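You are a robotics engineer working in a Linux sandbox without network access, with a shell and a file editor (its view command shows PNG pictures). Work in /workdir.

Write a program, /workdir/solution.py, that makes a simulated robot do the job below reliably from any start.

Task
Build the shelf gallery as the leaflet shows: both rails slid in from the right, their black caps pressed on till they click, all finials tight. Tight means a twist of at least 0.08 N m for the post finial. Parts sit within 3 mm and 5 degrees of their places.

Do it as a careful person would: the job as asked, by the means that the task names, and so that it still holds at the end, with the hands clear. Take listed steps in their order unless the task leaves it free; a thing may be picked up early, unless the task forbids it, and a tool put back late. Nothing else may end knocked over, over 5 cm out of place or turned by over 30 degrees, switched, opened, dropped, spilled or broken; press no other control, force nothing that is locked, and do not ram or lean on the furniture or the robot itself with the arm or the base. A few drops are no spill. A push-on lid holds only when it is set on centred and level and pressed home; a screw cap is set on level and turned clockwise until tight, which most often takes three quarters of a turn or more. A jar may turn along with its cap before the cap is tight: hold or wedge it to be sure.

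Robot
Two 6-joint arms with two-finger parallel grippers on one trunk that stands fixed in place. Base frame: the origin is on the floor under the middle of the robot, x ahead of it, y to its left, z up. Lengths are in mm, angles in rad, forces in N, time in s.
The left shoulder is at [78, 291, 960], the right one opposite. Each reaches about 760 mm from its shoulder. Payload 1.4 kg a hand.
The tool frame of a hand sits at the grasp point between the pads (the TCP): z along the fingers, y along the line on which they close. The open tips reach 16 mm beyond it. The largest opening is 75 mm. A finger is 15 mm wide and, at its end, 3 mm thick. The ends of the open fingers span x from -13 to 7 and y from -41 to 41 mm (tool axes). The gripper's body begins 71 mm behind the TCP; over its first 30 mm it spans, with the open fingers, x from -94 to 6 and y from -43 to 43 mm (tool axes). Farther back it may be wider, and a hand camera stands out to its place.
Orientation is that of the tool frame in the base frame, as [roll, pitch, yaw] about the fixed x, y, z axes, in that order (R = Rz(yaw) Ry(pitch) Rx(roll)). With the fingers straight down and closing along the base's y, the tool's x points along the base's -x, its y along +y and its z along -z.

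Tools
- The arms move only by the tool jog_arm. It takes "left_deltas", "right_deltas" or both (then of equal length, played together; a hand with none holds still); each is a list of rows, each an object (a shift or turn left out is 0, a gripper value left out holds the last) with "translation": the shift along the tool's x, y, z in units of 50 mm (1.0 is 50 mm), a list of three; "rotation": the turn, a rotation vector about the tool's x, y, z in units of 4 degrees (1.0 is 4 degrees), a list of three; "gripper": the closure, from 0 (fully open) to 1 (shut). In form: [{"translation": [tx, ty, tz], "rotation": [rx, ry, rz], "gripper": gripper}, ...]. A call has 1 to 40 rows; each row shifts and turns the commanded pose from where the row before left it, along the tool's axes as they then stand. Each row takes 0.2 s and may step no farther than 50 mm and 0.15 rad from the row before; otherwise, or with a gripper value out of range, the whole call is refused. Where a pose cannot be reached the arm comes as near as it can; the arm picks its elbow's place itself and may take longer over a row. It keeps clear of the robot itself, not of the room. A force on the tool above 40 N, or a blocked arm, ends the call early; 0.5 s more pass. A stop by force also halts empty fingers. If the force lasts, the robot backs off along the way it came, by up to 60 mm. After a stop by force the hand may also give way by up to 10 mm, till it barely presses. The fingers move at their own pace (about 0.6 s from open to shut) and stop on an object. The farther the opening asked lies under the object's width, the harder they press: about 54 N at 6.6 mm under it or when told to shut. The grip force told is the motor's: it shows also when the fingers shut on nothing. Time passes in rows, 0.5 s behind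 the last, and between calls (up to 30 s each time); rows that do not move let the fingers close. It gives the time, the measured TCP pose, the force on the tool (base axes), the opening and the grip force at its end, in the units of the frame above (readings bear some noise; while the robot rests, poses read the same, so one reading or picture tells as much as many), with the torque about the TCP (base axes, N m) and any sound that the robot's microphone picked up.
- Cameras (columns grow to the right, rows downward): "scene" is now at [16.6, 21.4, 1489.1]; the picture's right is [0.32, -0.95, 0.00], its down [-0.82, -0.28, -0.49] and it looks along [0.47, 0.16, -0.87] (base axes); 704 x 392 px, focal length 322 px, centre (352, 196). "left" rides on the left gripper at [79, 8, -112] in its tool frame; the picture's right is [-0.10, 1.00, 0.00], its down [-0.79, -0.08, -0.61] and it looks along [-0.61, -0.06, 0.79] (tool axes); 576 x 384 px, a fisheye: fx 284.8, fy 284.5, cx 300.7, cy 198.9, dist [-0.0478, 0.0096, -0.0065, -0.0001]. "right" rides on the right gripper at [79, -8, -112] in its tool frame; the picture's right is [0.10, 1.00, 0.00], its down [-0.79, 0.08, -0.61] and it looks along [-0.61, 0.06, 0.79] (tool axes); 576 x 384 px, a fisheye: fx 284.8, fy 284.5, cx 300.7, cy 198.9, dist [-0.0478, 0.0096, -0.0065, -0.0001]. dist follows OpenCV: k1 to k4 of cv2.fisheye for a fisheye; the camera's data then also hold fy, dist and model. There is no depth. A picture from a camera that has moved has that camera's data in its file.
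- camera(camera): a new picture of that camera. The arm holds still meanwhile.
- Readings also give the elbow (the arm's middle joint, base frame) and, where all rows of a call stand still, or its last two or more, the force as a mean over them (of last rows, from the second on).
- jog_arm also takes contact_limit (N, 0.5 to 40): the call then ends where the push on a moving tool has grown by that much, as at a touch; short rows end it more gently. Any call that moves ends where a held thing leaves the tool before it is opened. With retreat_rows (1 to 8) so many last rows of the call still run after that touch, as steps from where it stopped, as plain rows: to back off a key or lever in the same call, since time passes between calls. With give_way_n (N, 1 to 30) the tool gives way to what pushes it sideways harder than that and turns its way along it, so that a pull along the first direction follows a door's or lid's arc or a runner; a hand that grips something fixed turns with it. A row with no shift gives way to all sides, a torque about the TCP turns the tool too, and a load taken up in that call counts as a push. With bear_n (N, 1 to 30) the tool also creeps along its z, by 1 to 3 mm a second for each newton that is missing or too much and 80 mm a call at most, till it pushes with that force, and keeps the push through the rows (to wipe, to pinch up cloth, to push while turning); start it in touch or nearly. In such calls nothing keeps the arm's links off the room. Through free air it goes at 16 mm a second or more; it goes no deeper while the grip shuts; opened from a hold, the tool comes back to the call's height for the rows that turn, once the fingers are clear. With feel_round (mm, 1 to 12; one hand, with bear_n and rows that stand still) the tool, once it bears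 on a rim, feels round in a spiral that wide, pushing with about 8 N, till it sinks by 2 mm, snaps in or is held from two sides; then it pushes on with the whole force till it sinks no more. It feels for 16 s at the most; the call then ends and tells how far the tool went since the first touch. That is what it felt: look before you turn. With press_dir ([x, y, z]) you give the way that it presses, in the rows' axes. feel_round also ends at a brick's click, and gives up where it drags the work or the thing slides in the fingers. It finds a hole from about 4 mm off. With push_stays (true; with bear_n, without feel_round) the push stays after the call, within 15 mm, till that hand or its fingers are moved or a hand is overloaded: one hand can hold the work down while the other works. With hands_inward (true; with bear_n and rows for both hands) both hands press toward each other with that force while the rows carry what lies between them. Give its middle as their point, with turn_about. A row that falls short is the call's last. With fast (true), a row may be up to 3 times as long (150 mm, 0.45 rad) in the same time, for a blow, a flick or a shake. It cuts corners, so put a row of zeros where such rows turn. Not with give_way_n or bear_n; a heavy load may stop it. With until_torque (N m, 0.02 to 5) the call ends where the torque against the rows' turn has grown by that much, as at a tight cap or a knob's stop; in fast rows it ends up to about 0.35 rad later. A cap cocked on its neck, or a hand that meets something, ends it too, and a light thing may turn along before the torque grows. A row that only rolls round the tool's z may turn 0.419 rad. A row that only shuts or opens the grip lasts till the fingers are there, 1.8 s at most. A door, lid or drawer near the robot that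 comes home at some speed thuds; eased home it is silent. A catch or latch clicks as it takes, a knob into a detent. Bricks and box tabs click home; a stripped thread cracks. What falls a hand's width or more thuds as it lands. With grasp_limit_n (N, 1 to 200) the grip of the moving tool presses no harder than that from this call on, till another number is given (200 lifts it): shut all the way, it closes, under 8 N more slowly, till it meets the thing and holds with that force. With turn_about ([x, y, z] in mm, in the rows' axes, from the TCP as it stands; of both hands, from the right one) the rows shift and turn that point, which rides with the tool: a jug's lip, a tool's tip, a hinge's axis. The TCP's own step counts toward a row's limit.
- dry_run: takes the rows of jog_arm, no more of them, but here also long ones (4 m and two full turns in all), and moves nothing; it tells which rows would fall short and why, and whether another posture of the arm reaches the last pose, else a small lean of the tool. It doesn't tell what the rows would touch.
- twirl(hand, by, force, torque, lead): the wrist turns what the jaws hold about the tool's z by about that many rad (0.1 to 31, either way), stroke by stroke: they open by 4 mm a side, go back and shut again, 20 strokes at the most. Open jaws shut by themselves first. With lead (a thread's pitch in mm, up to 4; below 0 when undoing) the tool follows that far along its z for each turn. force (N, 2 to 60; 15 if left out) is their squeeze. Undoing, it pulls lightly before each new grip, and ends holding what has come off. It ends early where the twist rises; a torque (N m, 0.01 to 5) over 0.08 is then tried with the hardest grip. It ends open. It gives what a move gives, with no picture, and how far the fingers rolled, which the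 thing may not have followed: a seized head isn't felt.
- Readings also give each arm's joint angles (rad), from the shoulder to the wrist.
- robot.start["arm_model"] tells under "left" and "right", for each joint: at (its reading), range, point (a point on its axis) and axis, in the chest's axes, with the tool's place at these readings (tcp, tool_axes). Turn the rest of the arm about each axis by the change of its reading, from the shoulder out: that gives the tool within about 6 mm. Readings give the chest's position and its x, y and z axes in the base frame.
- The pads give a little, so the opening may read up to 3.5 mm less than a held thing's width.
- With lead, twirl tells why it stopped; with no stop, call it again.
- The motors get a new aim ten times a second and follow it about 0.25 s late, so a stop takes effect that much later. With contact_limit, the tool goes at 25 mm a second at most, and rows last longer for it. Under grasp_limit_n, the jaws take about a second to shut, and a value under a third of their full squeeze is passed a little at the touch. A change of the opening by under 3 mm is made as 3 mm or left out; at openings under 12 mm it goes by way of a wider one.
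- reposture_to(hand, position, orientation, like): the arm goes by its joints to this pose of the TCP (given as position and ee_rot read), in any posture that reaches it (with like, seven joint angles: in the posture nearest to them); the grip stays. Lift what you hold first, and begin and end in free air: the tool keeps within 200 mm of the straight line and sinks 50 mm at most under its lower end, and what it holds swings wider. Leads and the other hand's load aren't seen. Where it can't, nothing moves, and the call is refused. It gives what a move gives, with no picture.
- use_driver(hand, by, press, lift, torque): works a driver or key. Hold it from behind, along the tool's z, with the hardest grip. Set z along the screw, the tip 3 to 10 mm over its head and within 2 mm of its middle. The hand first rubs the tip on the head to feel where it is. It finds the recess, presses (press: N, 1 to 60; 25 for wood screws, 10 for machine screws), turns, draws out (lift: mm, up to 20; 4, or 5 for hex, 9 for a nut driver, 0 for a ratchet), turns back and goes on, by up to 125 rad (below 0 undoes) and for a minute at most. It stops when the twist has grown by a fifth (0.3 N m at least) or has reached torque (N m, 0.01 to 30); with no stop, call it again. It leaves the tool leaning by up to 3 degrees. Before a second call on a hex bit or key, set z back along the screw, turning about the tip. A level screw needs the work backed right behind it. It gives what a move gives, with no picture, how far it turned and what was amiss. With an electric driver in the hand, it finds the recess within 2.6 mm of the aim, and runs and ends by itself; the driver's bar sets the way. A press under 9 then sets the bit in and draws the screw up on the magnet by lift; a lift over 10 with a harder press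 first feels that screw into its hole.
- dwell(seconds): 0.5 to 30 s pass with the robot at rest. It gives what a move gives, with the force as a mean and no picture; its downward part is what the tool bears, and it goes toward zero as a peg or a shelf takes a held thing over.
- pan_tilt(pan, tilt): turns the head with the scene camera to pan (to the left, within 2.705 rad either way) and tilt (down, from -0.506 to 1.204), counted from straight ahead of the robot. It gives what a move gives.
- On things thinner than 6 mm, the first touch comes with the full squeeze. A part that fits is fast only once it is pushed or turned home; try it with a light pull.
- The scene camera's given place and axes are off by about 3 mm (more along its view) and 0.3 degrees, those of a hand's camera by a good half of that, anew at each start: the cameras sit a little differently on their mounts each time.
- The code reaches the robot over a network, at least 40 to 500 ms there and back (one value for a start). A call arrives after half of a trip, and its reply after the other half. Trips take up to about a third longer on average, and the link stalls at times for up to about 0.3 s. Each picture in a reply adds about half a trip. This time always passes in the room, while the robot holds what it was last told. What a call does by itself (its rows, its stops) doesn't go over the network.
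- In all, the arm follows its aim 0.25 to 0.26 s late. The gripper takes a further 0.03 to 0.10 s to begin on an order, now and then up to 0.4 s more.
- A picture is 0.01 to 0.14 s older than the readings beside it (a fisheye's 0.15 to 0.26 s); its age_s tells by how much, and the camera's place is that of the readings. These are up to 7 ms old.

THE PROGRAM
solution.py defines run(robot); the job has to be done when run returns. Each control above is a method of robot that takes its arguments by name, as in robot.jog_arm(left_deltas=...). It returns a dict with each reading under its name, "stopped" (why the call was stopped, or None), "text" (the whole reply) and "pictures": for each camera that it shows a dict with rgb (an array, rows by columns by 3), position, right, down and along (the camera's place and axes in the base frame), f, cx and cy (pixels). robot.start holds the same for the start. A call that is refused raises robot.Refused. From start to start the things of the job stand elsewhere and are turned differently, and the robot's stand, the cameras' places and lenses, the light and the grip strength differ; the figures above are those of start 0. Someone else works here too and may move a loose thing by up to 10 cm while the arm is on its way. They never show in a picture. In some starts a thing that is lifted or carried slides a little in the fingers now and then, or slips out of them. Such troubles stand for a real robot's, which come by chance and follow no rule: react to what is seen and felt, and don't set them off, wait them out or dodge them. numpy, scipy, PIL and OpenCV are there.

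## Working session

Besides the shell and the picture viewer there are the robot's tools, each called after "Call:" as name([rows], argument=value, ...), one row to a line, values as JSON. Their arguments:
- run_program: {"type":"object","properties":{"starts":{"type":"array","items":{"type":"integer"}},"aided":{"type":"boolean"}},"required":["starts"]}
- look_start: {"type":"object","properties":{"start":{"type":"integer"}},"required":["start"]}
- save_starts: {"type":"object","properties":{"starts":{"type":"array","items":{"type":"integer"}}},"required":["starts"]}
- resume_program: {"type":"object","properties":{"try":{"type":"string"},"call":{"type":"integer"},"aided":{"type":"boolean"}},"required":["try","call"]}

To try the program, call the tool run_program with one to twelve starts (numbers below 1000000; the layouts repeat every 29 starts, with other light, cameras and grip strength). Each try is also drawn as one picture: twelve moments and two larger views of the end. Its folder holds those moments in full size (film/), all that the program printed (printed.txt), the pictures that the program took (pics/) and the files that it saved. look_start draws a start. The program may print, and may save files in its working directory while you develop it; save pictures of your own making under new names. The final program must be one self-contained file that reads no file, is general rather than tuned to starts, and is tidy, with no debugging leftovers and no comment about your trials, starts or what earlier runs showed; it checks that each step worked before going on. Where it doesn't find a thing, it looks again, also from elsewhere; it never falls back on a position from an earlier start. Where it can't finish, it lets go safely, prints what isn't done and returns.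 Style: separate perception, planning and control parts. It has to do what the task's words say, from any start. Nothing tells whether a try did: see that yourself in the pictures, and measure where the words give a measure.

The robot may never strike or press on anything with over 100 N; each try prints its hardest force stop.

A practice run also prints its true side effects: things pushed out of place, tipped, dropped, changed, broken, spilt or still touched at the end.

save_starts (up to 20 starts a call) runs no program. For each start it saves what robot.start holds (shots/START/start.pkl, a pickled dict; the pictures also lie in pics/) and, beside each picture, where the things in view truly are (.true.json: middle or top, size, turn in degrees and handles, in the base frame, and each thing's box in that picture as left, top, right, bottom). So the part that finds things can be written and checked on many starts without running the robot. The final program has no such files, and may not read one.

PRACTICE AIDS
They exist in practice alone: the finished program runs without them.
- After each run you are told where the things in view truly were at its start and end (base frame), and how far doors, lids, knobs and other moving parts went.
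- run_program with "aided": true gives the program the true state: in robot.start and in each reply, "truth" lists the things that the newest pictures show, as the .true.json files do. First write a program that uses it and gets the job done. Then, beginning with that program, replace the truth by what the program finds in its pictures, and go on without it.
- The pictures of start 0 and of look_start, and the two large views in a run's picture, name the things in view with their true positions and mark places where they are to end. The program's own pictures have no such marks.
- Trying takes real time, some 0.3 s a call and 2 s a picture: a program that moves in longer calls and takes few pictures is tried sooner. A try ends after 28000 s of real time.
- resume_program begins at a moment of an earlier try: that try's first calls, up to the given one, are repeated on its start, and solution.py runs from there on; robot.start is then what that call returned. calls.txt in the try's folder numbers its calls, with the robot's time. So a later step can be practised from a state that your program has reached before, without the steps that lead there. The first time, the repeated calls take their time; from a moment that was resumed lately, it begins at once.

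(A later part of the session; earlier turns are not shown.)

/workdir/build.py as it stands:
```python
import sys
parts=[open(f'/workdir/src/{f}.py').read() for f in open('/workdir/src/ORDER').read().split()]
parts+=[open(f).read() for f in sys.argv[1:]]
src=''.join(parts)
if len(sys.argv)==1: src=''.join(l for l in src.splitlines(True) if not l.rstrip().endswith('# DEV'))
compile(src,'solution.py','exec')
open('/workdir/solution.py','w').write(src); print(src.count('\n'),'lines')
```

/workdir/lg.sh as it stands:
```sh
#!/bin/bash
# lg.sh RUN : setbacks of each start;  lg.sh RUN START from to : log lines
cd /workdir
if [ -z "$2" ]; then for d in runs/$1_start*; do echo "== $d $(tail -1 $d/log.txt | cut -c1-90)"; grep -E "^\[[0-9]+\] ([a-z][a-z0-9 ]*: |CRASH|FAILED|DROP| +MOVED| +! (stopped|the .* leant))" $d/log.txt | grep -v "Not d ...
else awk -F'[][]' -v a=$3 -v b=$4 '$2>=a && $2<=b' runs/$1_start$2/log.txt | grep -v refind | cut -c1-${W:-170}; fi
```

```bash
cd /workdir; python build.py && cp solution.py solution_069pre.py; cat src/fitting.py src/job.py
```

```text
2868 lines


# ----------------------------------------------------------------------------
# Control: fitting each kind of part
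# ----------------------------------------------------------------------------
CAP_FORCES = (6, 14, 17, 20, 23)
FINIAL_GRIP, FINIAL_TWIST = 35.0, 0.14
SEATED = 2.0


class Fitter(Handler):
    """A `frame` is the board's pose as one arm finds it."""

    def fit_post(self, seat):
        """The tenon's corner goes in first, is drawn into the socket's corner, and the post is then set upright."""
        frame, post = self.board.pose, self.seated(seat)
        if post is not None and seat.out(post.local) < SEATED and not seat.spin(post.local):
            return
        arm = self.fetch(seat, lambda room: rate_grasps(room, GRASPS[POST], [frame @ seat.pose]))
        post, home = arm.held, seat.at(0, self.best_spin(arm, seat, (0, math.pi), (0, 40)))

        def tool(corner, tilt, inset, height):
            R = rot_exp(np.cross(UP, unit(corner)) * math.radians(tilt))
            return frame @ home @ pose(R, corner * (6.1 - inset) + UP * (TENON + height) - R @ corner * 5.7) @ inverse(post.local)

        corners = vec((1, 1, 0), (1, -1, 0), (-1, 1, 0), (-1, -1, 0))
        stages = [np.array([tool(c, 8, 3.5, height) for c in corners]) for height in (0, 25)]
        corner = corners[rate_tools(self.room(arm, alone=True), stages, arm.gap, 0.0).argmin()]
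        self.travel(arm, tool(corner, 8, 3.5, 25))
        arm.settle(tool(corner, 8, 3.5, 9), 1.5, 2, pace=0.25)
        frame = self.gauge(arm, apply(frame @ home, [UP * (TENON + h) for h in (2, 14, 35)]), UP, 1.4)
        inward, foot = (frame @ home)[:3, :3] @ unit(corner), apply(frame @ home, UP * TENON)
        with self.entering(arm, seat):
            arm.settle(tool(corner, 8, 3.5, 3), 1.0, 4)
            arm.press(Push(tool(corner, 8, 3.5, -1), -3 * UP, foot), Push(tool(corner, 8, 0, -3), 3 * inward - 3 * UP, foot),
                      Push(tool(corner, 0, 0.4, -8), inward - 3 * UP, foot), pause=4)
            print('   post in', d6(frame @ home, post.pose))  # DEV
            if seat.out(inverse(frame) @ post.pose) > TENON - 3:
                arm.feel(Push(tool(corner, 0, 0.4, -3), -3 * UP, foot), 5.0)
            arm.press(*[Push(tool(corner, 0, 0.4, -TENON), -force * UP, foot) for force in (8, 2)], pause=2)
            print('   post', d6(frame @ home, post.pose))  # DEV
            if seat.out(inverse(frame) @ post.pose) > 8:
                raise Setback("the post did not go into its socket")
        self.let_go(arm, POST_WIDTH + FINGER_ROOM, 0.0)
        if self.inspect(arm, post) > SEATED:
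            raise Setback("the post stands proud of its socket")

    def fit_rail(self, seat):
        """A hand threads the rail through the first posts, lets go, and pushes it home by its head."""
        arm = None if self.seated(seat) else self.thread_rail(seat)
        for _ in range(4):
            arm = self.push_home(seat, SEATED, arm)
            if arm is None:
                return
        raise Setback("the rail does not go home")

    def push_home(self, seat, tolerance, observer=None):
        """Pushes on a rail's head if it is seen to stand out by more than the tolerance; returns the arm that did."""
        rail = self.seated(seat)
        nearest = min(self.arms.values(), key=lambda arm: np.linalg.norm(rail.pose[:3, 3] - ARM_BASE[arm.side]))
        out = self.inspect(observer or nearest, rail)
        if out < tolerance:
            return None
        stages = [left for left in (150, 75) if left < out - 20] + [0]
        arm, pushes = self.poise(rail, [out] + stages)
        for start, end, left in zip(pushes, pushes[1:], stages):
            self.slide(arm, start.tool, end.tool)
            self.place(rail, left)
        arm.press(pushes[-1].times(4))
        arm.relax()
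        arm.move(shifted(arm.pose, -12 * pushes[-1].wrench[:3]), 0.3)
        arm.move(plan_standoff(self.room(arm), arm.pose, arm.gap), 0.3)
        return arm

    def thread_rail(self, seat):
        """Two posts bear the rail when it is let go; beyond them it finds the holes better by itself."""
        frame, before_post = self.board.pose, RAIL_LENGTH - RAIL_HEAD
        stages = (before_post + 10, before_post - 151)
        arm = self.fetch(seat, lambda room: rate_grasps(room, GRASPS[RAIL], [frame @ seat.at(out) for out in stages]))
        rail, spin = arm.held, self.best_spin(arm, seat, np.radians(ALL_ROUND), stages)

        def tool(out):
            return frame @ seat.at(out, spin) @ inverse(rail.local)

        self.travel(arm, tool(before_post + 30))
        arm.settle(tool(before_post + 14), 1.5, 2, pace=0.25)
        frame = self.gauge(arm, apply(frame @ seat.pose, [UP * (RAIL_HEAD - d) for d in (2, 14, 40)]), frame[:3, 0])
        self.make_way(arm, [tool(out) for out in np.linspace(*stages, 6)])
        with self.entering(arm, seat):
            arm.settle(tool(before_post + 4), 1.0, 4)
            self.slide(arm, tool(before_post + 4), tool(stages[1]))
            holes = apply(frame @ seat.pose, [UP * (RAIL_HEAD + d) for d in (-20, 8, 88)])
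            frame = self.gauge(arm, holes, frame[:3, 0], 2.5)
            print('   threaded', apply(inverse(rail.pose) @ frame @ seat.pose, [UP * (RAIL_HEAD + d) for d in (8, 88)]))  # DEV
            if np.abs(apply(inverse(rail.pose) @ frame @ seat.pose, [UP * (RAIL_HEAD + d) for d in (8, 88)])[:, :2]).max() > 7:
                raise Astray("the rail missed a post's hole")
        self.let_go(arm, 26.0, seat.out(inverse(frame) @ rail.pose))
        return arm

    def slide(self, arm, start, end):
        """Pushes a rail along in steps too short to move the board; where it sticks, eases off and feels round."""
        way = unit((end - start)[:3, 3])
        for share in np.linspace(0, 1, int(pose_gap(start, end)[0] / 12) + 2)[1:]:
            T = blend(start, end, share)
            for radius in (2.0, 4.0, 6.0, None):
                arm.press(Push(T, 0.4 * way), pace=0.25)
                lag = (T - arm.pose)[:3, 3] @ way
                if lag < 7:
                    break
                print('   slide', d6(T, arm.pose), 'lag %.1f' % lag, arm.force, share)  # DEV
                if radius is None:
                    raise Astray("the rail does not slide")
                arm.move(shifted(T, -(lag + 8) * way), 0.25)
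                arm.feel(Push(shifted(T, -lag * way), 0.7 * way), radius)
            arm.trim(shifted(T, -lag * way))

    def poise(self, rail, outs):
        """Brings the shut fingers of the handier arm behind a rail's head.

        Returns that arm, and pushes of 1 N on the head with the rail so far out."""
        way = self.board.pose[:3, :3] @ -rail.seat.way
        heads = [(self.board.pose @ rail.seat.at(out))[:3, 3] - UP * out / 80 for out in [outs[0] + 12] + outs]
        plans = [(*plan_prod(self.room(arm, [rail], alone=True), heads, way, 6.0), arm) for arm in self.arms.values()]
        cost, tools, arm = min(plans, key=lambda plan: plan[0])
        if not np.isfinite(cost):
            raise Setback("no way to push on the rail's head")
        self.make_way(arm, tools)
        self.travel(arm, plan_standoff(self.room(arm, alone=True), tools[0], 0.0), 0.0)
        believed = self.board.pose
        local = self.gauge(arm, np.array(heads[1:2])) @ inverse(believed)
        arm.settle(local @ tools[0], 1.0, 4, pace=0.25)
        return arm, [Push(local @ T, way, apply(local, head)) for T, head in zip(tools[1:], heads[1:])]

    @contextlib.contextmanager
    def holding(self, arm, rail):
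        """While the arm grips a seated rail. Yields a push of 1 N that keeps it home and bears down on it a little."""
        way, gap = self.board.pose[:3, :3] @ -rail.seat.way, RAIL_WIDTH + FINGER_ROOM
        T = plan_hold(self.room(arm, [rail]), rail, CAP_FORCES[1] * way)
        if T is None:
            raise Setback("no way to hold the rail")
        grasp = inverse(rail.pose) @ T
        self.travel(arm, plan_standoff(self.room(arm, alone=True), T, gap), gap)
        found = self.gauge(arm, apply(rail.pose, [UP * grasp[2, 3]])) @ rail.local
        arm.settle(found @ grasp, 1.0, 4, pace=0.25)
        try:
            arm.grip()
            print('   hold', grasp[2, 3], 'lean %.0f' % math.degrees(math.acos(-T[2, 2])), d6(found @ grasp, arm.pose), arm.gap)  # DEV
            if abs(arm.gap - RAIL_WIDTH) > 2.5:
                raise Setback("the fingers missed the rail")
            yield Push(found @ grasp, way - 0.25 * UP, apply(found, UP * grasp[2, 3]))
        finally:
            self.let_go(arm, gap)

    def fit_cap(self, seat):
        """One hand slips the cap over the rail's tip and presses till it snaps, while the other holds the rail."""
        frame, rail = self.board.pose, self.seated(RAIL_SEATS[CAP_SEATS.index(seat)])
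        way, stages = frame[:3, :3] @ seat.way, (0, CAP_DEPTH + 20)
        arm = self.fetch(seat, lambda room: rate_pressing(room, GRASPS[CAP], [frame @ seat.at(out) for out in stages],
                                                          -CAP_FORCES[1] * way), ["left" if way[1] > 0 else "right"])
        cap, spin = arm.held, self.best_spin(arm, seat, np.radians(ALL_ROUND), stages, -CAP_FORCES[1] * way)

        def tool(out):
            return frame @ seat.at(out, spin) @ inverse(cap.local)

        def over_tip():
            return seat.out(inverse(frame) @ cap.pose) < CAP_DEPTH - 5

        self.travel(arm, tool(CAP_DEPTH + 20))
        arm.settle(tool(CAP_DEPTH + 9), 1.5, 2, pace=0.25)
        frame = self.gauge(arm, apply(frame @ seat.pose, np.vstack([ring(3, CAP_DEPTH + d, 3) for d in (1, 8)])), way)
        with self.holding(arm.partner, rail) as backing:
            arm.partner.press(backing.times(3))
            with self.entering(arm, seat):
                arm.settle(tool(CAP_DEPTH + 3), 0.6, 6)
                arm.press(Push(tool(6), -0.3 * way), pace=0.1)
                print('   slipped on', d6(tool(0), arm.pose), over_tip(), 'backing', d6(backing.tool, arm.partner.pose))  # DEV
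                if not over_tip():
                    arm.feel(Push(tool(CAP_DEPTH - 3), -way), 5.0)
                    arm.press(Push(tool(3), -way))
                if not over_tip():
                    raise Setback("the cap does not go over the rail's tip")
                self.squeeze(arm, Push(tool(0), -way, apply(frame @ seat.pose, UP * CAP_DEPTH)), backing)
            self.fast.add(seat)
            self.let_go(arm, 30.0, 0.0)

    def squeeze(self, arm, pressing, backing):
        """Presses ever harder, against the other hand, till a snap is heard."""
        backer, snaps, trouble = arm.partner, arm.snaps, "the cap did not snap on"
        try:
            for wanted in CAP_FORCES:
                force = min(wanted, arm.strongest(pressing))
                counter = min(wanted + 3, backer.strongest(backing) * wanted / min(wanted, CAP_FORCES[1]))
                arm.press_against(pressing.times(force), backing.times(counter))
                print('   pressed %.1f %.1f' % (force, counter), (arm.pose - pressing.tool)[:3, 3] @ self.board.pose[:3, :3], (backer.pose - backing.tool)[:3, 3] @ self.board.pose[:3, :3], arm.force @ self.board.pose[:3, :3], backer.force @ self.board.pose[:3, :3])  # DEV
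                if force < wanted and arm.snaps == snaps:
                    arm.bear(pressing.wrench[:3], wanted)
                    print('   borne', wanted, (arm.pose - pressing.tool)[:3, 3] @ self.board.pose[:3, :3], (backer.pose - backing.tool)[:3, 3] @ self.board.pose[:3, :3], arm.force @ self.board.pose[:3, :3], backer.force @ self.board.pose[:3, :3])  # DEV
                if arm.snaps > snaps or pose_gap(backer.pose, backing.tool)[0] > 20:
                    break
            for share in (0.6, 0.3, 0):
                arm.press_against(pressing.times(share * force), backing.times(share * (counter - 3) + 3))
        except Setback as setback:
            trouble = str(setback)
        if arm.snaps == snaps:
            raise Setback(trouble)

    def fit_finial(self, seat):
        """The finial is set on its stud, screwed down in strokes, and tried again once it is seen to be down."""
        if self.seated(seat) is None:
            self.set_on_stud(seat)
        finial, post = self.seated(seat), self.seated(POST_SEATS[FINIAL_SEATS.index(seat)])
        rooms = {side: self.room(arm, [finial, post], alone=True) for side, arm in self.arms.items()}
        side, stroke = plan_stroke(rooms, self.board.pose @ seat.pose)
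        if side is None:
            raise Setback("no way to turn the finial")
        arm = self.arms[side]
        print('   stroke', side, 8 * len(stroke) - 8, 'lean %.0f' % math.degrees(math.acos(-stroke[0][2, 2])))  # DEV
        self.screw(arm, finial, stroke)
        if self.inspect(arm, finial) > SEATED:
            raise Setback("the finial is not down on its post")

    def set_on_stud(self, seat):
        """The finial first touches the stud's top off centre: it is over the stud once it comes to rest lower than that."""
        frame, stages, top = self.board.pose, (THREAD_LENGTH, 35), STUD_TOP - POST_TOP
        arm = self.fetch(seat, lambda room: rate_grasps(room, GRASPS[FINIAL], [frame @ seat.at(THREAD_LENGTH)]))
        finial, spin = arm.held, self.best_spin(arm, seat, np.radians(ALL_ROUND), stages)

        def tool(out, aside=0.0):
            T = frame @ seat.at(out, spin) @ inverse(finial.local)
            return shifted(T, aside * unit(np.cross(UP, T[:3, :3] @ arm.model.mount[:3, 3])))

        def bearing(aside=0.0):
            return Push(tool(THREAD_LENGTH - 1.5, aside), -1.5 * UP, apply(frame @ seat.pose, 8 * UP))

        def lower(aside=0.0):
            arm.move(shifted(arm.pose, UP * max((tool(14) - arm.pose)[2, 3], 0)), 0.25)
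            arm.settle(tool(12.5, aside), 0.7, 5)
            arm.press(bearing(aside), pace=0.15, pause=3)

        self.travel(arm, tool(35))
        arm.settle(tool(16), 1.5, 2, pace=0.25)
        points = apply(frame @ seat.pose, np.vstack([ring(5, h, 3) for h in (7, 14)]))
        frame = self.gauge(arm, points, UP)
        with self.entering(arm, seat):
            lower(5.0)
            on_top, too_high = arm.pose[2, 3], seat.out(inverse(frame) @ finial.pose) - top
            print('   on top', too_high)  # DEV
            self.mend_depth(arm, too_high)
            for attempt in range(4):
                lower()
                if on_top - arm.pose[2, 3] < 1.3 and attempt:
                    arm.feel(bearing(), 2.5 + 1.5 * attempt)
                sunk, on_top = on_top - arm.pose[2, 3], max(on_top, arm.pose[2, 3])
                frame = self.gauge(arm, points, UP)
                off = (inverse(frame @ seat.pose) @ finial.pose)[:3, 3]
                print('   set on', off, 'sunk %.1f' % sunk)  # DEV
                if 1.3 < sunk < 5.5 and np.hypot(*off[:2]) < 4.5:
                    break
            else:
                raise Setback("the finial does not go over its stud")
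        self.let_go(arm, FINIAL_WIDTH + FINGER_ROOM, THREAD_LENGTH)

    @staticmethod
    def mend_depth(arm, too_high):
        """A touch has shown the held part lower than believed. Much of that is put down to its distance from the camera."""
        sight = unit(arm.held.middle - (arm.pose @ arm.model.mount)[:3, 3])
        arm.held.pose = shifted(arm.held.pose, sight * (too_high - np.clip(too_high, -1.5, 1.5)) / max(-sight[2], 0.6))

    def screw(self, arm, finial, stroke):
        """Turns a finial down its thread, and on till two strokes in a row end at once at the twist that counts as tight.

        The grip is so light that the fingers slip before the thread comes to harm."""
        seat, gap = finial.seat, FINIAL_WIDTH + FINGER_ROOM
        tools = self.board.pose @ seat.pose @ stroke
        self.make_way(arm, tools)
        self.travel(arm, plan_standoff(self.room(arm, alone=True), tools[0], gap), gap)
        centre = self.gauge(arm, apply(self.board.pose @ seat.pose, [10 * UP])) @ seat.pose
        tools, axis = centre @ stroke, apply(centre, 10 * UP)
        tools = tools[joint_margin(arm.model.rough_joints(tools)) > 0.01]
        if len(tools) < 2:
            raise Setback("no way to turn the finial")
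        step = pose_gap(tools[0], tools[1])[1] / (2 * math.pi)
        turns, needed, stops = 0.0, max(seat.out(finial.local), 0) / THREAD_PITCH + 0.1, 0
        while stops < 2:
            if turns > needed + 4:
                raise Astray("the finial does not get tight")
            off = arm.settle(tools[0], 1.0, 4, pace=0.25)
            if 6 < off < 13 and len(tools) > 3:
                print('   shortened', off, len(tools), np.degrees(arm.q))  # DEV
                tools = tools[len(tools) // 5 + 1:]
                off = arm.settle(tools[0], 1.0, 4, pace=0.25)
            if off > 6:
                raise Astray("the fingers are held off the finial")
            before = d6(tools[0], arm.pose)[:3]  # DEV
            arm.grip(FINIAL_GRIP if turns < needed + 2 else 200.0)
            if abs(arm.gap - FINIAL_WIDTH) > 3.5:
                raise Astray("the fingers missed the finial")
            after = d6(tools[0], arm.pose)[:3]  # DEV
            pushes = [Push(T, -1.5 * UP * (turns < 1), axis) for T in tools[1:]]
            if turns < needed - step:
                stopped = arm.turn(pushes[:math.ceil((needed - turns) / step)])
            else:
                stopped = arm.turn(pushes, until_torque=FINIAL_TWIST)
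            reached = np.argmin([pose_gap(T, arm.pose)[1] for T in tools])
            turns, stops = turns + max(reached, 1) * step, (stops + 1) * (stopped and reached <= 4)
            if turns > needed - step or turns < 0.5 or off > 3: print('   turned %.2f' % turns, stopped, before, after, d6(tools[reached], arm.pose)[:3], arm.gap, arm.reply[arm.side + '_torque'])  # DEV
            self.place(finial, max(needed - turns, 0) * THREAD_PITCH)
            arm.relax()
            arm.open(gap)
            if stops < 2:
                arm.glide([arm.aim_for(arm.joints_for(T)) for T in tools[reached::-1]])
        arm.move(plan_standoff(self.room(arm), arm.pose, gap), 0.25)


# ----------------------------------------------------------------------------
# The job: the leaflet's steps in their order, and getting over setbacks
# ----------------------------------------------------------------------------
class Job(Fitter):
    TRIES = 10

    @property
    def troubles(self):
        """Besides setbacks: calls that the robot refuses, and sums that fail on what a view shows."""
        return Setback, self.robot.Refused, ValueError, IndexError, ArithmeticError, cv2.error

    def steps(self):
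        """Posts and finials go on from the end that is harder to reach."""
        def reach(seat):
            return min(np.linalg.norm((self.board.pose @ seat.pose)[:3, 3] - base) for base in ARM_BASE.values())

        order = -1 if self.board is not None and reach(POST_SEATS[-1]) > reach(POST_SEATS[0]) else 1
        return POST_SEATS[::order] + [RAIL_SEATS[0], CAP_SEATS[0], RAIL_SEATS[1], CAP_SEATS[1]] + FINIAL_SEATS[::order]

    def persist(self, name, step):
        """Works at a step, looking again where something is astray, till it is done. Returns whether it is."""
        trouble, self.shunned = None, []
        for tried in range(self.TRIES):
            try:
                if trouble is not None:
                    self.recover(trouble, tried)
                step()
                return True
            except self.troubles as setback:
                print("%s: %s" % (name, setback))
                trouble = setback
        return False

    def gather(self):
        """Draws nearer the parts that are hard to reach, or will be once the gallery stands."""
        for arm in self.arms.values():
            self.put_down(arm)
        far = [t for t in self.things if t.kind in CATCH_POINTS and not self.within_reach(t)]
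        beyond = [part for part in far if not self.haul(part)]
        if any(self.rake(part) for part in beyond):
            raise Astray("a part had to be raked nearer first")
        if len(beyond) < len(far):
            self.survey()

    def finish(self, seat):
        fit = {POST: self.fit_post, RAIL: self.fit_rail, CAP: self.fit_cap, FINIAL: self.fit_finial}[seat.kind]
        done = self.persist(seat.name, lambda: seat in self.fast or fit(seat))
        if done:
            self.fast.add(seat)
        return done

    def check_rails(self):
        """The capped rails can still slide a little, so they are pushed home till both are seen to be there."""
        for _ in range(3):
            if not any([self.push_home(seat, 1.2) for seat in RAIL_SEATS]):
                return

    def clear(self, arm):
        """Takes the load off a hand; an empty one is drawn back from what it touches."""
        if arm.held is not None and arm.empty():
            part, arm.held = arm.held, None
            self.place(part, None if part.seat is None else max(part.seat.out(inverse(self.board.pose) @ part.pose), 0))
        arm.relax()
        if arm.held is None:
            if not arm.empty():
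                arm.open(min(arm.gap + FINGER_ROOM, arm.OPEN))
            if self.room(arm).hand_clearance(arm.pose[None], arm.gap)[0] < 15:
                arm.move(plan_standoff(self.room(arm), arm.pose, arm.gap), 0.25)

    def put_down(self, arm):
        """Lays the part in the hand, if any, on a free spot."""
        for T, stance in resting_places(arm.held, self.things, self.clutter, self.area) if arm.held else ():
            with contextlib.suppress(Setback):
                return self.rest(arm, T, stance)

    def recover(self, trouble, tried):
        """Frees the hands. A part in the hand gets a second go before it is put down and taken anew."""
        for arm in self.arms.values():
            self.shunned.append(arm.pose)
            self.clear(arm)
        holders = [arm for arm in self.arms.values() if arm.held is not None]
        if holders and tried % 2 == 0:
            self.put_down(holders[0])
        if isinstance(trouble, Astray) or tried > 1:
            self.survey()

    def work(self):
        for _ in range(3):
            with contextlib.suppress(*self.troubles):
                self.survey()
                break
        if self.clutter is not None:
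            self.persist("gathering", self.gather)
            if all(self.finish(seat) for seat in self.steps()) and not self.persist("rails", self.check_rails):
                self.fast -= set(RAIL_SEATS)

    def stand_back(self):
        for step, arm in itertools.product((self.clear, self.put_down, self.park), self.arms.values()):
            with contextlib.suppress(*self.troubles):
                step(arm)


def run(robot):
    job = Job(robot)
    job.work()
    if job.clutter is not None:
        job.stand_back()
    missing = [seat.name for seat in job.steps() if seat not in job.fast]
    print("Not done: " + ", ".join(missing) if missing else "The shelf gallery is built.")
```

```bash
cd /workdir; cat src/grasp.py src/arm.py
```

```text
# ----------------------------------------------------------------------------
# Planning: grasps, and chains of grasps that bring a part to its place
# ----------------------------------------------------------------------------
class Grasps:
    """Tool poses in a part's frame: for each grasp, its copies under the part's symmetry."""

    def __init__(self, entries, spins):
        self.spins = np.radians(spins)
        self.tools = np.array([pose(rot_z(a)) for a in self.spins]) @ np.array([entry[0] for entry in entries])[:, None]
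        self.widths, self.costs = (np.array([entry[k] for entry in entries]) for k in (1, 2))


def across(height, pitch, depth, spin=0):
    """The fingers close across the axis at `height`, with that point `depth` beyond the TCP."""
    return pose(tool_down(math.radians(spin), math.radians(pitch)), UP * height) @ pose(p=-UP * depth)


def astride(height, pitch, overlap):
    """Like `across`, with the fingertips reaching `overlap` past the axis where the pitch allows."""
    axis = across(height, pitch, 0)[2, :3]
    past = unit(UP - axis * axis[2])
    return across(height, pitch, np.clip(((FINGERTIPS @ past).max() - overlap) / max(past[2], 0.05), 6, 16))


def over_post(pitch):
    """Across a finial, with the fingertips just clear of the post under it."""
    T = across(0, pitch, 9.5)
    return shifted(T, UP * (3.5 - apply(T, FINGERTIPS)[:, 2].min()))


def end_to_end(middle, depth, flip):
    return pose(tool_axes(vec(1, 0, 0), UP * flip), vec(-depth, 0, middle))


FINGERTIPS = np.array([(x, y, 16.0) for x in (-4.4, 6.5) for y in (-3, 3)])
ALL_ROUND = range(0, 360, 8)
GRASPS = {
    POST: Grasps([(across(height, pitch, depth, spin), POST_WIDTH, cost) for spin in (0, 90) for pitch in range(-138, 139, 6)
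                  for height, depth, cost in ((64, 0, 0.0), (76, 0, 0.3), (66, 8, 0.6), (80, 10, 2.0))], (0, 180)),
    FINIAL: Grasps([(across(8, pitch, depth), FINIAL_WIDTH, cost) for pitch in range(-150, 151, 6)
                    for depth, cost in ((5, 0.0), (9.5, 0.5))] +
                   [(end_to_end(16, 9, flip), 31.8, 2.0) for flip in (1, -1)], ALL_ROUND),
    CAP: Grasps([(astride(height, pitch, 4.3), 15.2, cost) for pitch in range(-174, 181, 6)
                 for height, cost in ((11, 0.0), (14, 0.5))] +
                [(end_to_end(12, 10, flip), CAP_LENGTH, 2.0) for flip in (1, -1)], ALL_ROUND),
    RAIL: Grasps([(astride(height, side * pitch, overlap), RAIL_WIDTH, cost + extra) for side in (1, -1) for pitch in range(48, 133, 7)
                  for height, cost in ((150, 0.0), (176, 0.7), (120, 1.0)) for overlap, extra in ((10, 0), (4, 1))],
                 ALL_ROUND)}
HOLDING = Grasps([(astride(middle + aside, side * pitch, 8), RAIL_WIDTH, 0.0) for middle in (55.5, 135.5) for aside in (-16, -8, 8, 16)
                  for side in (1, -1) for pitch in range(69, 112, 7)], ALL_ROUND)
TURNING = Grasps([(over_post(pitch), FINIAL_WIDTH, 0.0) for pitch in range(-60, 79, 6)], ALL_ROUND)
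FINGER_ROOM = 16.0
APPROACH = 35.0
HOP_COST = 4.0


def with_approach(tools):
    """Tool poses (..., 4, 4), those from which the fingers close in on them, and those a little above."""
    back, above = tools.copy(), tools.copy()
    back[..., :3, 3] -= APPROACH * tools[..., :3, 2]
    above[..., 2, 3] += 20
    return [tools, back, above]


def rate_tools(room, stages, gap, reserve=1.0):
    """Cost of taking the tool through stages (each n poses); inf where less than the reserve of room is left."""
    margin = np.min([joint_margin(room.model.rough_joints(tools)) for tools in stages], axis=0)
    cost = np.full(len(margin), np.inf)
    index, clear = np.flatnonzero(margin > 0.025 * reserve), np.inf
    for tools in stages:
        if len(index):
            clear = np.minimum(clear, room.hand_clearance(tools[index], gap))
            index, clear = index[clear > 3 * reserve], clear[clear > 3 * reserve]
    if len(index):
        axes = stages[0][index, :3, :3]
        cost[index] = (4 * ramp(margin[index], 0.3, 0) ** 2 + 4 * ramp(clear, 12, 3) ** 2 +
                       1.5 * (1 + axes[:, 2, 2]) + 4 * axes[:, 2, 1] ** 2)
        for T in room.shunned:
            near = np.linalg.norm(stages[0][index, :3, 3] - T[:3, 3], axis=1) < 120
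            cost[index] += near * ramp((axes * T[:3, :3]).sum((1, 2)), 2.6, 2.95)
    return cost


def rate_grasps(room, grasps, poses, stages=with_approach):
    """Cost of each grasp's copies, for a part that passes through the poses."""
    cost = np.full(grasps.tools.shape[:2], np.inf)
    tools = poses[0] @ grasps.tools
    for width in np.unique(grasps.widths):
        mask = (grasps.widths == width)[:, None] & (tools[..., 2, 2] < -0.1)
        passed = stages(tools[mask]) + [T @ grasps.tools[mask] for T in poses[1:]]
        cost[mask] = rate_tools(room, passed, width + FINGER_ROOM)
    return cost


class Hop:
    """One arm takes a part with the tool at `grasp` in the part's frame, and brings the part to `target`."""

    def __init__(self, side, grasp, width, target, stance, cost):
        self.side, self.grasp, self.width, self.target, self.stance, self.cost = side, grasp, width, target, stance, cost


def plan_hop(rooms, thing, goal_costs, resting_places):
    """The first hop of the cheapest chain to the goal, or None.

    `goal_costs` holds each arm's costs of the grasps there; `resting_places()` yields (pose, stance) pairs."""
    grasps = GRASPS[thing.kind]
    here = {side: rate_grasps(room, grasps, [thing.pose]) for side, room in rooms.items()}
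    nowhere = np.full(grasps.tools.shape[:2], np.inf)
    places = [(thing.pose, thing.stance), (None, None)]
    costs = [[here[side].min(1) for side in rooms], [goal_costs.get(side, nowhere).min(1) for side in rooms]]
    if np.min(np.sum(costs, axis=0) + grasps.costs) > 1.5 * HOP_COST:
        for T, stance in resting_places():
            places.append((T, stance))
            costs.append([rate_grasps(room, grasps, [T]).min(1) for room in rooms.values()])
    costs = np.array(costs) + grasps.costs / 2
    edges = np.array([(one + costs).min((1, 2)) for one in costs]) + HOP_COST
    edges[:, 2:] += [1.5 * (stance.name == "upright" and thing.kind is POST) for _, stance in places[2:]]
    total, following = dijkstra(edges.T, indices=1, return_predecessors=True)
    if not np.isfinite(total[0]):
        return None
    arm, grasp = np.unravel_index((costs[0] + costs[following[0]]).argmin(), costs[0].shape)
    side = list(rooms)[arm]
    return Hop(side, grasps.tools[grasp, here[side][grasp].argmin()], grasps.widths[grasp], *places[following[0]], total[0])


STAGING_AIMS = [(370, 0), (330, 170), (330, -170), (450, 330), (450, -330)]


def free_spots(things, clutter, area):
    """Points on the table or on the rail rest, and how much even, free ground lies round each."""
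    xy = np.stack(np.meshgrid(np.arange(max(area[0][0] + 55, 250), 620, 12.0),
                              np.arange(max(area[0][1] + 90, -480), 480, 12.0)), -1).reshape(-1, 2)
    ground = ground_height([t for t in things if t.kind is RAIL_REST], xy)
    free = np.linalg.norm(xy[:, None] - Room(None, things, clutter).beads[:, :2], axis=-1).min(1, initial=100.0)
    for radius in (90, 75, 60, 45, 30, 15):
        around = xy[:, None] + ring(radius, 0, 16)[:, :2]
        uneven = np.maximum(ground_height(things, around), clutter.height(around)) != ground[:, None]
        free[uneven.any(1)] = np.minimum(free, radius - 15)[uneven.any(1)]
    free[ground_height(things, xy) != ground] = 0
    return np.column_stack([xy, ground]), np.minimum(free, 70)


def resting_places(thing, things, clutter, area):
    """Poses in which a part may be set down near a few handy spots, each with its stance."""
    others = [t for t in things if t is not thing]
    room, (spots, free) = Room(None, others, clutter), free_spots(others, clutter, area)
    for aim in STAGING_AIMS:
        spot = spots[(np.linalg.norm(spots[:, :2] - aim, axis=1) - 3 * free + 1e4 * (free < 25)).argmin()]
        for stance in thing.kind.stances:
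            for turn in np.radians(np.arange(0, 360, 30)) if stance.name == "lying" or thing.kind is POST else [0.0]:
                for local in stance.poses[:2 if thing.kind is POST and stance.name == "lying" else 1]:
                    T = pose(rot_z(turn), spot) @ local
                    if not stance.on_table and room.part_clearance(thing.kind, shifted(T, 12 * UP)[None])[0] > 6:
                        yield T, stance


CATCH_POINTS = {POST: (60, 70, 80), FINIAL: (6.6, 22.6), CAP: (11,)}
CATCH_WIDTH = 34.0


def plan_catch(room, thing):
    """A cost, and a tool pose that just catches hold of a far part with level fingers, however the part is turned."""
    bearing = bearing_of(thing.middle, room.model.side)
    tools = np.array([pose(tool_down(bearing + math.radians(turn), math.radians(lean)), apply(thing.pose, height * UP)) @
                      pose(p=-depth * UP) for turn in range(-60, 61, 5) for lean in range(10, 85, 2)
                      for height in CATCH_POINTS[thing.kind] for depth in (5, 8, 10.5, 13)])
    beads = placed_beads(thing.pose, BEADS[thing.kind])
    local = (beads[:, :3] - tools[:, None, :3, 3]) @ tools[:, :3, :3]
    missed = np.maximum(np.min([solid.distance(local * vec(1, 0, 1)) for solid in FINGER_SOLIDS], axis=0), 0)
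    half = np.where(missed < beads[:, 3], np.sqrt(np.maximum(beads[:, 3] ** 2 - missed ** 2, 0)), -1e3)
    high, low = (local[..., 1] + half).max(1), (local[..., 1] - half).min(1)
    tools[:, :3, 3] += tools[:, :3, 1] * (high + low)[:, None] / 2
    cost = rate_tools(room, with_approach(tools), CATCH_WIDTH + FINGER_ROOM, 0.3) + (high - low) / 8
    cost += 6 * ramp(np.take_along_axis(local[..., 2], half.argmax(1)[:, None], 1)[:, 0], 5, 13) ** 2
    cost[high - low > CATCH_WIDTH + 3] = np.inf
    return cost.min(), tools[cost.argmin()]


def haul_targets(thing, tool, side, spots, free):
    """Poses of a part that is drawn to the free spots, and their costs.

    The hand leans as it did at the pose `tool`; with a small part it may straighten up if it has to."""
    spots, free = spots[free >= 40][::3], free[free >= 40][::3]
    turns = bearing_of(spots, side) - bearing_of(thing.middle, side)
    cost = np.abs(np.linalg.norm((spots - ARM_BASE[side])[:, :2], axis=1) - 450) / 30 - free / 15
    tilts, targets = [0.0] if thing.kind is POST else [0.0, 0.3, 0.6], []
    for tilt in tilts:
        T = pose(rot_exp(tilt * unit(np.cross(UP, tool[:3, 2])))) @ thing.pose
        foot = vec(*apply(T, thing.shape.middle)[:2], apply(T, thing.shape.corners)[:, 2].min())
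        targets += [pose(rot_z(turn), spot) @ shifted(T, -foot) for turn, spot in zip(turns, spots)]
    return np.array(targets), np.concatenate([cost + 30 * tilt for tilt in tilts])


def plan_rake(room, rail, thing, area):
    """A cost, a grasp of the rail, and its poses along a curved stroke in which its tip sweeps a far part nearer.

    The part may roll on, so the stroke must not head for the table's edge."""
    grasps, bearing, plans = GRASPS[RAIL], bearing_of(thing.middle, room.model.side), []
    taking = rate_grasps(room, grasps, [rail.pose]) + grasps.costs[:, None]
    for angle, hand in itertools.product(np.radians([30, 45, 60]), (1, -1)):
        touch, stroke = vec(*thing.middle[:2], TABLE_Z + RAIL_WIDTH / 2), []
        for k, step in enumerate((-thing.shape.radius - 14, 45, 45, 45, 45)):
            along, inward = (heading(bearing + hand * (angle + 0.13 * k + more)) for more in (0, math.pi / 2))
            touch, axes = touch + step * inward, tool_axes(along - 0.14 * UP, inward)
            stroke.append(pose(axes, touch + 40 * along - RAIL_LENGTH * axes[:, 2]))
        stroke, beyond = np.array(stroke), (touch + 60 * inward)[:2]
        cost = rate_grasps(room, grasps, stroke) + taking.min(1, keepdims=True) - 6 * angle
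        if room.part_clearance(RAIL, pose(p=10 * UP) @ stroke).min() < 6 or min(*(beyond - area[0]), *(area[1] - beyond)) < 70:
            cost += np.inf
        grasp, spin = np.unravel_index(cost.argmin(), cost.shape)
        taken = grasps.tools[grasp, taking[grasp].argmin()]
        plans.append((cost.min(), taken, stroke @ grasps.tools[grasp, spin] @ inverse(taken)))
    return min(plans, key=lambda plan: plan[0])


def plan_standoff(room, T, gap):
    """A pose straight back from the tool pose T, if possible with the fingers well clear of everything.

    It is turned a little where the joints' ranges call for that."""
    for turn in [np.zeros(3)] + [angle * axis for angle in (0.05, -0.05, 0.1, -0.1, 0.2, -0.2) for axis in np.eye(3)]:
        tools = np.array([T @ pose(rot_exp(turn), -back * UP) for back in np.arange(APPROACH - 10, 101, 10)])
        tools = tools[joint_margin(room.model.rough_joints(tools)) > 0.03]
        if len(tools):
            return tools[np.minimum(room.hand_clearance(tools, gap), TRAVEL_CLEARANCE).argmax()]
    return T


def rate_giving(model, tools, point, force):
    """Cost of how far the soft joints give when the tool exerts a force at a point."""
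    costs = []
    for q in model.rough_joints(tools):
        _, origins, axes = arm_chain(model.side, q + model.offsets)
        levers = np.cross(axes, point - origins)
        gives = levers @ force / 1000 / JOINT_STIFFNESS
        costs.append(8 * np.abs(gives).max() + (np.linalg.norm(gives @ levers) / 40) ** 2)
    return np.array(costs)


def rate_pressing(room, grasps, poses, force):
    """Like `rate_grasps`, for a part that is to be pressed on with a force at the first of the poses."""
    cost = rate_grasps(room, grasps, poses)
    usable = np.isfinite(cost)
    cost[usable] += rate_giving(room.model, poses[0] @ grasps.tools[usable], poses[0][:3, 3], force)
    return cost


def plan_hold(room, rail, force):
    """A tool pose that grips a seated rail between two posts to exert a force along it, or None."""
    cost, tools = rate_pressing(room, HOLDING, [rail.pose], force), rail.pose @ HOLDING.tools
    tools, cost = tools[np.isfinite(cost)], cost[np.isfinite(cost)]
    if len(tools):
        cost[(room.hand_clearance(tools, RAIL_WIDTH) < 8.5) | (room.other_clearance(tools) < 15)] = np.inf
    return tools[cost.argmin()] if np.isfinite(cost).any() else None


def plan_stroke(rooms, seat):
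    """The longest easy clockwise stroke round a finial at the pose `seat`: a side, and tool poses in the seat's frame."""
    best = 1.0, None, None
    for side, room in rooms.items():
        for tools, cost in zip(TURNING.tools, rate_grasps(room, TURNING, [seat])):
            for first in np.flatnonzero(np.isfinite(cost)):
                order = (first - np.arange(len(cost))) % len(cost)
                worth = np.cumsum(1 - cost[order] / 4.5)
                if worth.max() > best[0]:
                    best = worth.max(), side, tools[order[:worth.argmax() + 1]]
    return best[1:]


FINGER_END = np.array([(x, y * (3 + 0.165 * up), 16 - up) for up in np.arange(0, 21, 2.0) for y in (-1, 0, 1)
                       for x in np.linspace(-4.4 - 0.78 * up, 6.5, 6)])


def plan_prod(room, points, way, force):
    """A cost, and tool poses with the shut fingers' flank behind a rail's head at each of the points, to push along `way`."""
    axes = np.array([tool_down(math.radians(yaw), math.radians(lean)) @ rot_z(math.radians(spin))
                     for yaw in range(0, 360, 12) for lean in range(0, 76, 12) for spin in range(0, 360, 45)])
    axes = axes[axes[:, :, 2] @ way > -0.1]
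    ways, centre = way @ axes, vec(-1.5, 0, 10)
    ahead = ways @ (FINGER_END - centre).T
    touching = ((FINGER_END - centre) ** 2).sum(1) - ahead ** 2 < 7 ** 2
    reach = axes @ centre + np.outer(np.where(touching, ahead, -np.inf).max(1), way)
    stages = [np.array([pose(R, point - r) for R, r in zip(axes, reach)]) for point in points]
    cost = rate_tools(room, stages + with_approach(stages[0])[1:], 0.0) - 2 * np.abs(ways[:, 1])
    usable = np.isfinite(cost)
    cost[usable] += 2 * rate_giving(room.model, stages[-1][usable], points[-1], force * way)
    return cost.min(), [tools[cost.argmin()] for tools in stages]


# ----------------------------------------------------------------------------
# Control: one soft arm, moved by rows and corrected from its readings
# ----------------------------------------------------------------------------
class Setback(Exception):
    """A step did not go as planned."""


class Astray(Setback):
    """Something is not where it was believed to be."""


class Push:
    """A true tool pose, with a force (N) that the tool is to exert at a point there, and a torque (N m)."""

    def __init__(self, tool, force=(0, 0, 0), point=None, torque=(0, 0, 0)):
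        lever = np.zeros(3) if point is None else (point - tool[:3, 3]) / 1000
        self.tool, self.wrench = tool, np.concatenate([force, np.cross(lever, force) + torque])

    def times(self, factor):
        return Push(self.tool, factor * self.wrench[:3], torque=factor * self.wrench[3:])


class Arm:
    """`pose` and `q` are as the calibrated model gives them; `read` and `aim` are as the motors count."""

    OPEN = 75.0
    ROW_SHIFT, ROW_TURN, MAX_ROWS, MOST_LAG = 32.0, 0.11, 40, 88.0
    FLEX = vec(0.3, 0.17, 0.14, 0.07, 0.07, 0.1)

    def __init__(self, robot, side):
        self.robot, self.side, self.model = robot, side, ArmModel(side)
        self.aim, self.bias, self.adrift = None, np.zeros(6), False
        self.partner, self.table_tint, self.held, self.snaps = None, None, None, 0
        self.note(robot.start)

    def note(self, reply):
        side, self.reply = self.side, reply
        roll, pitch, yaw = reply[side + "_ee_rot"]
        self.gap = reply[side + "_finger_gap"]
        self.force = vec(*reply.get(side + "_mean force", reply[side + "_wrist_force"]))
        self.locate(pose(rot_z(yaw) @ rot_y(pitch) @ rot_x(roll), reply[side + "_position"]))

    def locate(self, read):
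        """The links flex by a share of what the motors give way."""
        angles, s = self.reply[self.side + "_joint angles"], 1.0 if self.side == "right" else -1.0
        coarse = vec(s * angles[0], angles[1], angles[3], angles[4], s * (angles[5] - math.pi / 2), s * angles[6])
        q = solve_joints(self.side, read)
        q = q if np.abs(q - coarse).max() < 0.02 else coarse
        self.read, self.aim = read, read if self.aim is None else self.aim
        self.q = q + self.FLEX * np.nan_to_num(q - solve_joints(self.side, self.aim))
        self.pose = self.model.tool(self.q)

    def joints_for(self, T):
        q = self.model.joints(T)
        if joint_margin(q) < -0.02:
            raise Setback("a pose lies out of reach")
        return q

    def aim_for(self, q, wrench=np.zeros(6)):
        """The pose to command so that the arm stays at a posture while it exerts a wrench."""
        J = jacobian(self.side, q + self.model.offsets)
        torques = J[:3].T @ wrench[:3] / 1000 + J[3:].T @ wrench[3:]
        low = np.maximum(JOINT_LOW + 0.005, vec(-9, -9, STRETCHED_ELBOW - 0.06, -9, -9, -9))
        aim = q + self.bias + torques * (1 + self.FLEX) / JOINT_STIFFNESS
        return forward(self.side, np.clip(aim, low, JOINT_HIGH - 0.005))

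    def look(self, occluders=()):
        raw = self.robot.camera(camera=self.side)["pictures"][self.side]
        axes = np.column_stack([raw["right"], raw["down"], raw["along"]])
        self.locate(pose(rot_exp(rot_log(axes)), raw["position"]) @ inverse(CAMERA_MOUNT[self.side]))
        view = View(raw, self.model, self.q, self.gap, self.table_tint, occluders)
        if view.picture.table_share > 0.15:
            self.table_tint = view.picture.tint
        return view

    def bodies(self):
        """The hand as (shape, pose) pairs."""
        return [(shape, self.pose @ T) for shape, T in finger_bodies(self.gap) + [(HAND_SHAPE, np.eye(4))]]

    def rows_along(self, path, pace=1.0):
        """Rows that lead the aim along a path of poses, starting and ending gently."""
        shifts, turns = np.array(list(map(pose_gap, path, path[1:]))).T
        bends = np.nan_to_num(np.abs(np.diff(solve_joints(self.side, np.array(path)), axis=0)).max(1))
        lengths = np.maximum(shifts / self.ROW_SHIFT, np.maximum(turns, bends) / self.ROW_TURN) / pace
        marks = np.concatenate([[0], np.cumsum(lengths)])
        count = math.ceil(marks[-1] + min(marks[-1], 1.5) + 1e-6)
        steps = np.minimum(np.minimum(np.arange(count), np.arange(count)[::-1]) * 0.4 + 0.4, 1)
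        poses = [path[0]]
        for mark in np.cumsum(steps) / steps.sum() * marks[-1]:
            k = min(np.searchsorted(marks, mark, "right") - 1, len(lengths) - 1)
            poses.append(blend(path[k], path[k + 1], (mark - marks[k]) / lengths[k] if lengths[k] > 1e-9 else 1))
        return [row_between(A, B) for A, B in zip(poses, poses[1:])]

    def empty(self):
        return self.gap < 3.0

    def play(self, rows, **options):
        """Plays rows; returns why they were stopped, or None."""
        for k in range(0, len(rows), self.MAX_ROWS):
            stop = self.play_together({self: rows[k:k + self.MAX_ROWS]}, **options)
            if stop:
                return stop
        return None

    def play_together(self, rows, **options):
        """Plays one call's rows for this arm, or for both, and keeps track of their aims."""
        reply = self.robot.jog_arm(**{arm.side + "_deltas": own for arm, own in rows.items()}, **options)
        stop = reply["stopped"] or ("a pose lay out of reach" if "out of reach" in reply["text"] else None)
        for arm in (self, self.partner):
            for row in rows.get(arm, ()):
                if "translation" in row:
                    arm.aim = arm.aim @ twist(np.concatenate([50 * vec(*row["translation"]), np.radians(row["rotation"]) * 4]))
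            arm.snaps += "snap" in str(reply.get("heard"))
            arm.note(reply)
        for arm in (self, self.partner) if stop else ():
            arm.anchor()
        return stop

    def anchor(self, leeway=8.0):
        """Rows only shift the motors' aim, and a stop or a creep changes it untold. This sets it outright:
        to what it is believed to be if the tool is within `leeway` mm of that, else to where the tool is."""
        off, turn = pose_gap(self.aim, self.read)
        if max(off, 250 * turn) > leeway:
            self.aim, self.bias = self.read, np.zeros(6)
        self.adrift = True
        with contextlib.suppress(self.robot.Refused):
            self.note(self.robot.reposture_to(hand=self.side, position=self.aim[:3, 3].tolist(), orientation=roll_pitch_yaw(self.aim),
                                              like=list(self.reply[self.side + "_joint angles"])))
            self.adrift = False

    def may_swing(self, postures):
        """Whether the robot, which keeps clear of itself, will let the arm go through the postures."""
        aims = [self.aim] + [self.aim_for(q) for q in postures[::-(len(postures) // self.MAX_ROWS + 1)][::-1]]
        rows = [row_between(A, B) for A, B in zip(aims, aims[1:])]
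        return "fall short" not in self.robot.dry_run(**{self.side + "_deltas": rows})["text"]

    def jog(self, rows, **options):
        """Plays rows; a stop, or the loss of the part in the hand, is a setback."""
        stop = self.play(rows, **options)
        if self.held is not None and self.empty():
            raise Astray("the %s slipped out of the fingers" % self.held.kind.name)
        if stop:
            raise Setback(stop)

    def glide(self, aims, pace=1.0, gap=None):
        rows = self.rows_along([self.aim] + aims, pace) + [{}]
        if gap is not None:
            rows[0]["gripper"] = 1 - gap / self.OPEN
        self.jog(rows)

    def swing(self, postures, pace=1.0, gap=None):
        """Moves through postures that lie close together, each reached at its own pace."""
        self.bias = np.zeros(6)
        self.glide([self.aim_for(q) for q in postures], pace, gap)

    def move(self, T, pace=0.5, gap=None):
        """Moves in a straight line to a true pose."""
        self.glide([self.aim_for(self.joints_for(T))], pace, gap)

    def draw(self, T):
        """Moves in a straight line in short pulls; returns False where something holds the tool back."""
        start = self.pose
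        for share in np.linspace(0, 1, int(pose_gap(start, T)[0] / 20) + 2)[1:]:
            self.move(blend(start, T, share), 0.2)
            if pose_gap(self.pose, blend(start, T, share))[0] > 14:
                return False
        return True

    def settle(self, T, tolerance=0.8, tries=6, pace=0.4):
        """Moves to a true pose and works off what friction leaves, till within `tolerance` mm of it."""
        q = self.joints_for(T)
        for _ in range(tries):
            self.glide([self.aim_for(q)], pace)
            off, turn = pose_gap(self.pose, T)
            if max(off, 100 * turn) < tolerance:
                break
            self.trim(T, 0.7)
        return off

    def trim(self, T, share=0.3):
        """Lets later moves make up for a share of how far the tool is off T."""
        self.bias = np.clip(self.bias + share * (self.joints_for(T) - self.q), -0.04, 0.04)

    def aim_of(self, push):
        return self.aim_for(self.joints_for(push.tool), push.wrench)

    def press(self, *pushes, pace=0.3, pause=1):
        """Goes through the pushes, with a pause of some rows at each."""
        aims = [self.aim] + list(map(self.aim_of, pushes))
        self.jog([row for pair in zip(aims, aims[1:]) for row in self.rows_along(pair, pace) + [{}] * pause])

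    def press_against(self, push, partners_push):
        """Takes both arms to their pushes in step."""
        rows = {}
        for arm, own in ((self, push), (self.partner, partners_push)):
            aims = [blend(arm.aim, arm.aim_of(own), share) for share in np.linspace(0, 1, 5)]
            rows[arm] = list(map(row_between, aims, aims[1:])) + [{}] * 2
        stop = self.play_together(rows)
        if stop:
            raise Setback(stop)

    def bear(self, way, force):
        """Lets the robot creep along `way` till the tool pushes with the force."""
        self.adrift = True
        self.jog([{}] * 12, bear_n=force, press_dir=(self.aim[:3, :3].T @ way).tolist())

    def strongest(self, push):
        """By what factor a push may be raised before the motors count the arm as blocked."""
        return 10 * self.MOST_LAG / max(pose_gap(self.aim_of(push.times(10)), self.aim_of(push.times(0)))[0], 1.0)

    def feel(self, push, radius):
        """Keeps up a light push while the tool circles across its direction in a spiral, and back to the middle."""
        across = tool_axes(push.wrench[:3], vec(1, 2, 3))
        turns = np.linspace(0, 3, 31)
        offsets = [across @ heading(2 * math.pi * t) * radius * min(0.3 + t / 2.5, 1) for t in turns] + [np.zeros(3)]
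        aims = [self.aim] + [self.aim_for(self.joints_for(shifted(push.tool, o)), push.wrench) for o in offsets]
        self.jog([row_between(A, B) for A, B in zip(aims, aims[1:])] + [{}])

    def turn(self, pushes, **limit):
        """Goes through the pushes; returns whether that ended early, at a limit of the torque against the turn."""
        stop = self.play(self.rows_along([self.aim] + list(map(self.aim_of, pushes))) + [{}], **limit)
        if stop and "torque grew" not in stop:
            raise Setback(stop)
        return bool(stop)

    def relax(self):
        """Takes the force off what the tool presses on, and leaves it where it is."""
        if self.adrift:
            self.anchor(0.0)
        self.glide([self.aim_for(self.q)], 0.6)

    def grip(self, force=200.0):
        self.jog([{"gripper": 1.0}], grasp_limit_n=force)

    def open(self, gap):
        self.jog([{"gripper": 1 - gap / self.OPEN}])


def row_between(A, B):
    step = untwist(inverse(A) @ B)
    return {"translation": (step[:3] / 50).tolist(), "rotation": (step[3:] / math.radians(4)).tolist()}
```

```bash
cd /workdir; ./lg.sh 068 1036 300 470 | cut -c1-220 | tail -70; sed -n '432,442p' runs/068_start1036/calls.txt | cut -c1-400
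```

```text
[318]     #33 head_evidence r rail's head 0.82/51 [-1.2 -0.5  0.4  0.1 -0.1  0. ] cams 0.3 0.1 0.3
[318]     #34 head_evidence l rail's head 0.22/48 [-0.6  0.2  3.5 -0.  -0.1  0. ] cams 0.4 0.7 0.1
[318]     #35 head_evidence r rail's head 0.83/46 [-0.6 -0.1 -0.   0.  -0.1 -0. ] cams 0.2 0.4 0.2
[318]     #36 head_evidence l rail's head 0.21/49 [ 0.1 -0.2  4.1  0.  -0.1 -0. ] cams 0.8 0.1 0.3
[318] SURVEY {'board': 1, 'post holder': 1, 'rail rest': 1, 'cap rest': 1, 'rail': 2, 'post': 5, 'finial': 5, 'cap': 2} board [563.1 115.9] -84.4
[318]   take post lying [387.9 424.7 741.8] left lean 51 (np.float64(16.0),)
[322]     #37 sight_lying l post 0.82/64 [ 0.1 -1.2 -0.   0.3  0.5 -0.2] cams
[328]    grip [-1.8  0.2 -0.3 -0.  -0.4  0.1] gap 15.6
[337]     #38 sight_held l board 0.84/215 [ 1.5 -0.3  3.3 -0.   0.4 -0.2] post 0.74/20 [-0.6 -0.1 -0.2 -0.  -0.3 -0. ] cams
[337]     # held err [-0.6  0.6 -0.7]
[342]    post in [28.5  6.2 28.2  3.6 -2.9 -2.8]
[344]    post [24.2  5.8 19.2  2.7 -3.4 -2.2]
[349] post 2: the post did not go into its socket
[349] SETBACK in <lambda> fit_post
[428]     #41 sight_in_seat l board 0.85/1132 [0.1 0.2 0.8 0.  0.3 0.1] post 0.23/190 [ 0.5 -3.5 -3.8  1.7 -0.  -3. ] cams 0.4 2.6 0.5
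[428]     #42 sight_in_seat l board 0.85/1129 [0.1 0.2 0.8 0.  0.3 0.1] post 0.25/201 [ 0.3 -4.3 -4.1  1.3  0.  -3.8] cams 0.4 2.7 0.6
[428]     #43 sight_in_seat l board 0.85/1129 [0.1 0.2 0.7 0.  0.3 0. ] post 0.24/211 [-0.1 -4.3 -7.   1.3 -0.1 -4.6] cams 0.4 2.7 0.6
[428]     #44 sight_in_seat l board 0.85/1126 [0.1 0.2 0.8 0.  0.3 0. ] post 0.21/256 [-0.  -5.8 -1.7  0.7 -0.1 -1.2] cams 0.4 2.7 0.6
[428]     #45 sight_in_seat l board 0.85/1129 [0.2 0.2 0.8 0.  0.3 0. ] post 0.16/242 [-0.2 -5.3  1.3  0.6 -0.  -3.9] cams 0.3 2.7 0.6
[428]     #46 head_evidence l rail's head 0.21/46 [-0.3  0.8  0.7 -0.1 -0.1 -0. ] cams 0.2 0.9 0.2
[428]     #47 head_evidence r rail's head 0.81/46 [-0.4 -0.3  5.3  0.  -0.  -0. ] cams 0.0 0.1 0.5
[428]     #48 head_evidence r rail's head 0.83/46 [-0.4 -0.4  0.6  0.  -0.1 -0. ] cams 0.2 0.1 0.6
[428]     #49 head_evidence l rail's head 0.27/45 [ 0.2 -0.6  4.   0.   0.  -0. ] cams 0.8 0.2 0.6
[428] SURVEY {'board': 1, 'post holder': 1, 'rail rest': 1, 'cap rest': 1, 'rail': 2, 'post': 4, 'finial': 5, 'cap': 2} board [564.1 117.2] -84.2
[428]   take post lying [528.4 166.7 764.6] left lean 3 (np.float64(16.0),)
[432]     #50 sight_lying l post 0.62/79 [ 0.4 -1.8 -0.1 -0.   0.  -0. ] cams
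[439]    ! stopped in row 1 (left hand): the force on the tool passed its limit at 40 N (the readings are from after the 
[441] post 2: stopped in row 1 (left hand): the force on the tool passed its limit at 40 N (the readings are from after the stop); the commanded pose is now the measured 
[441] SETBACK in <lambda> fit_post fetch take2 take grip jog
432 705.5 s camera
433 707.8 s jog_arm
434 709.0 s jog_arm
435 711.1 s jog_arm
436 712.3 s jog_arm
437 713.5 s jog_arm
438 714.4 s jog_arm
439 715.4 s jog_arm
440 716.2 s reposture_to
441 716.9 s reposture_to
442 717.9 s jog_arm
```

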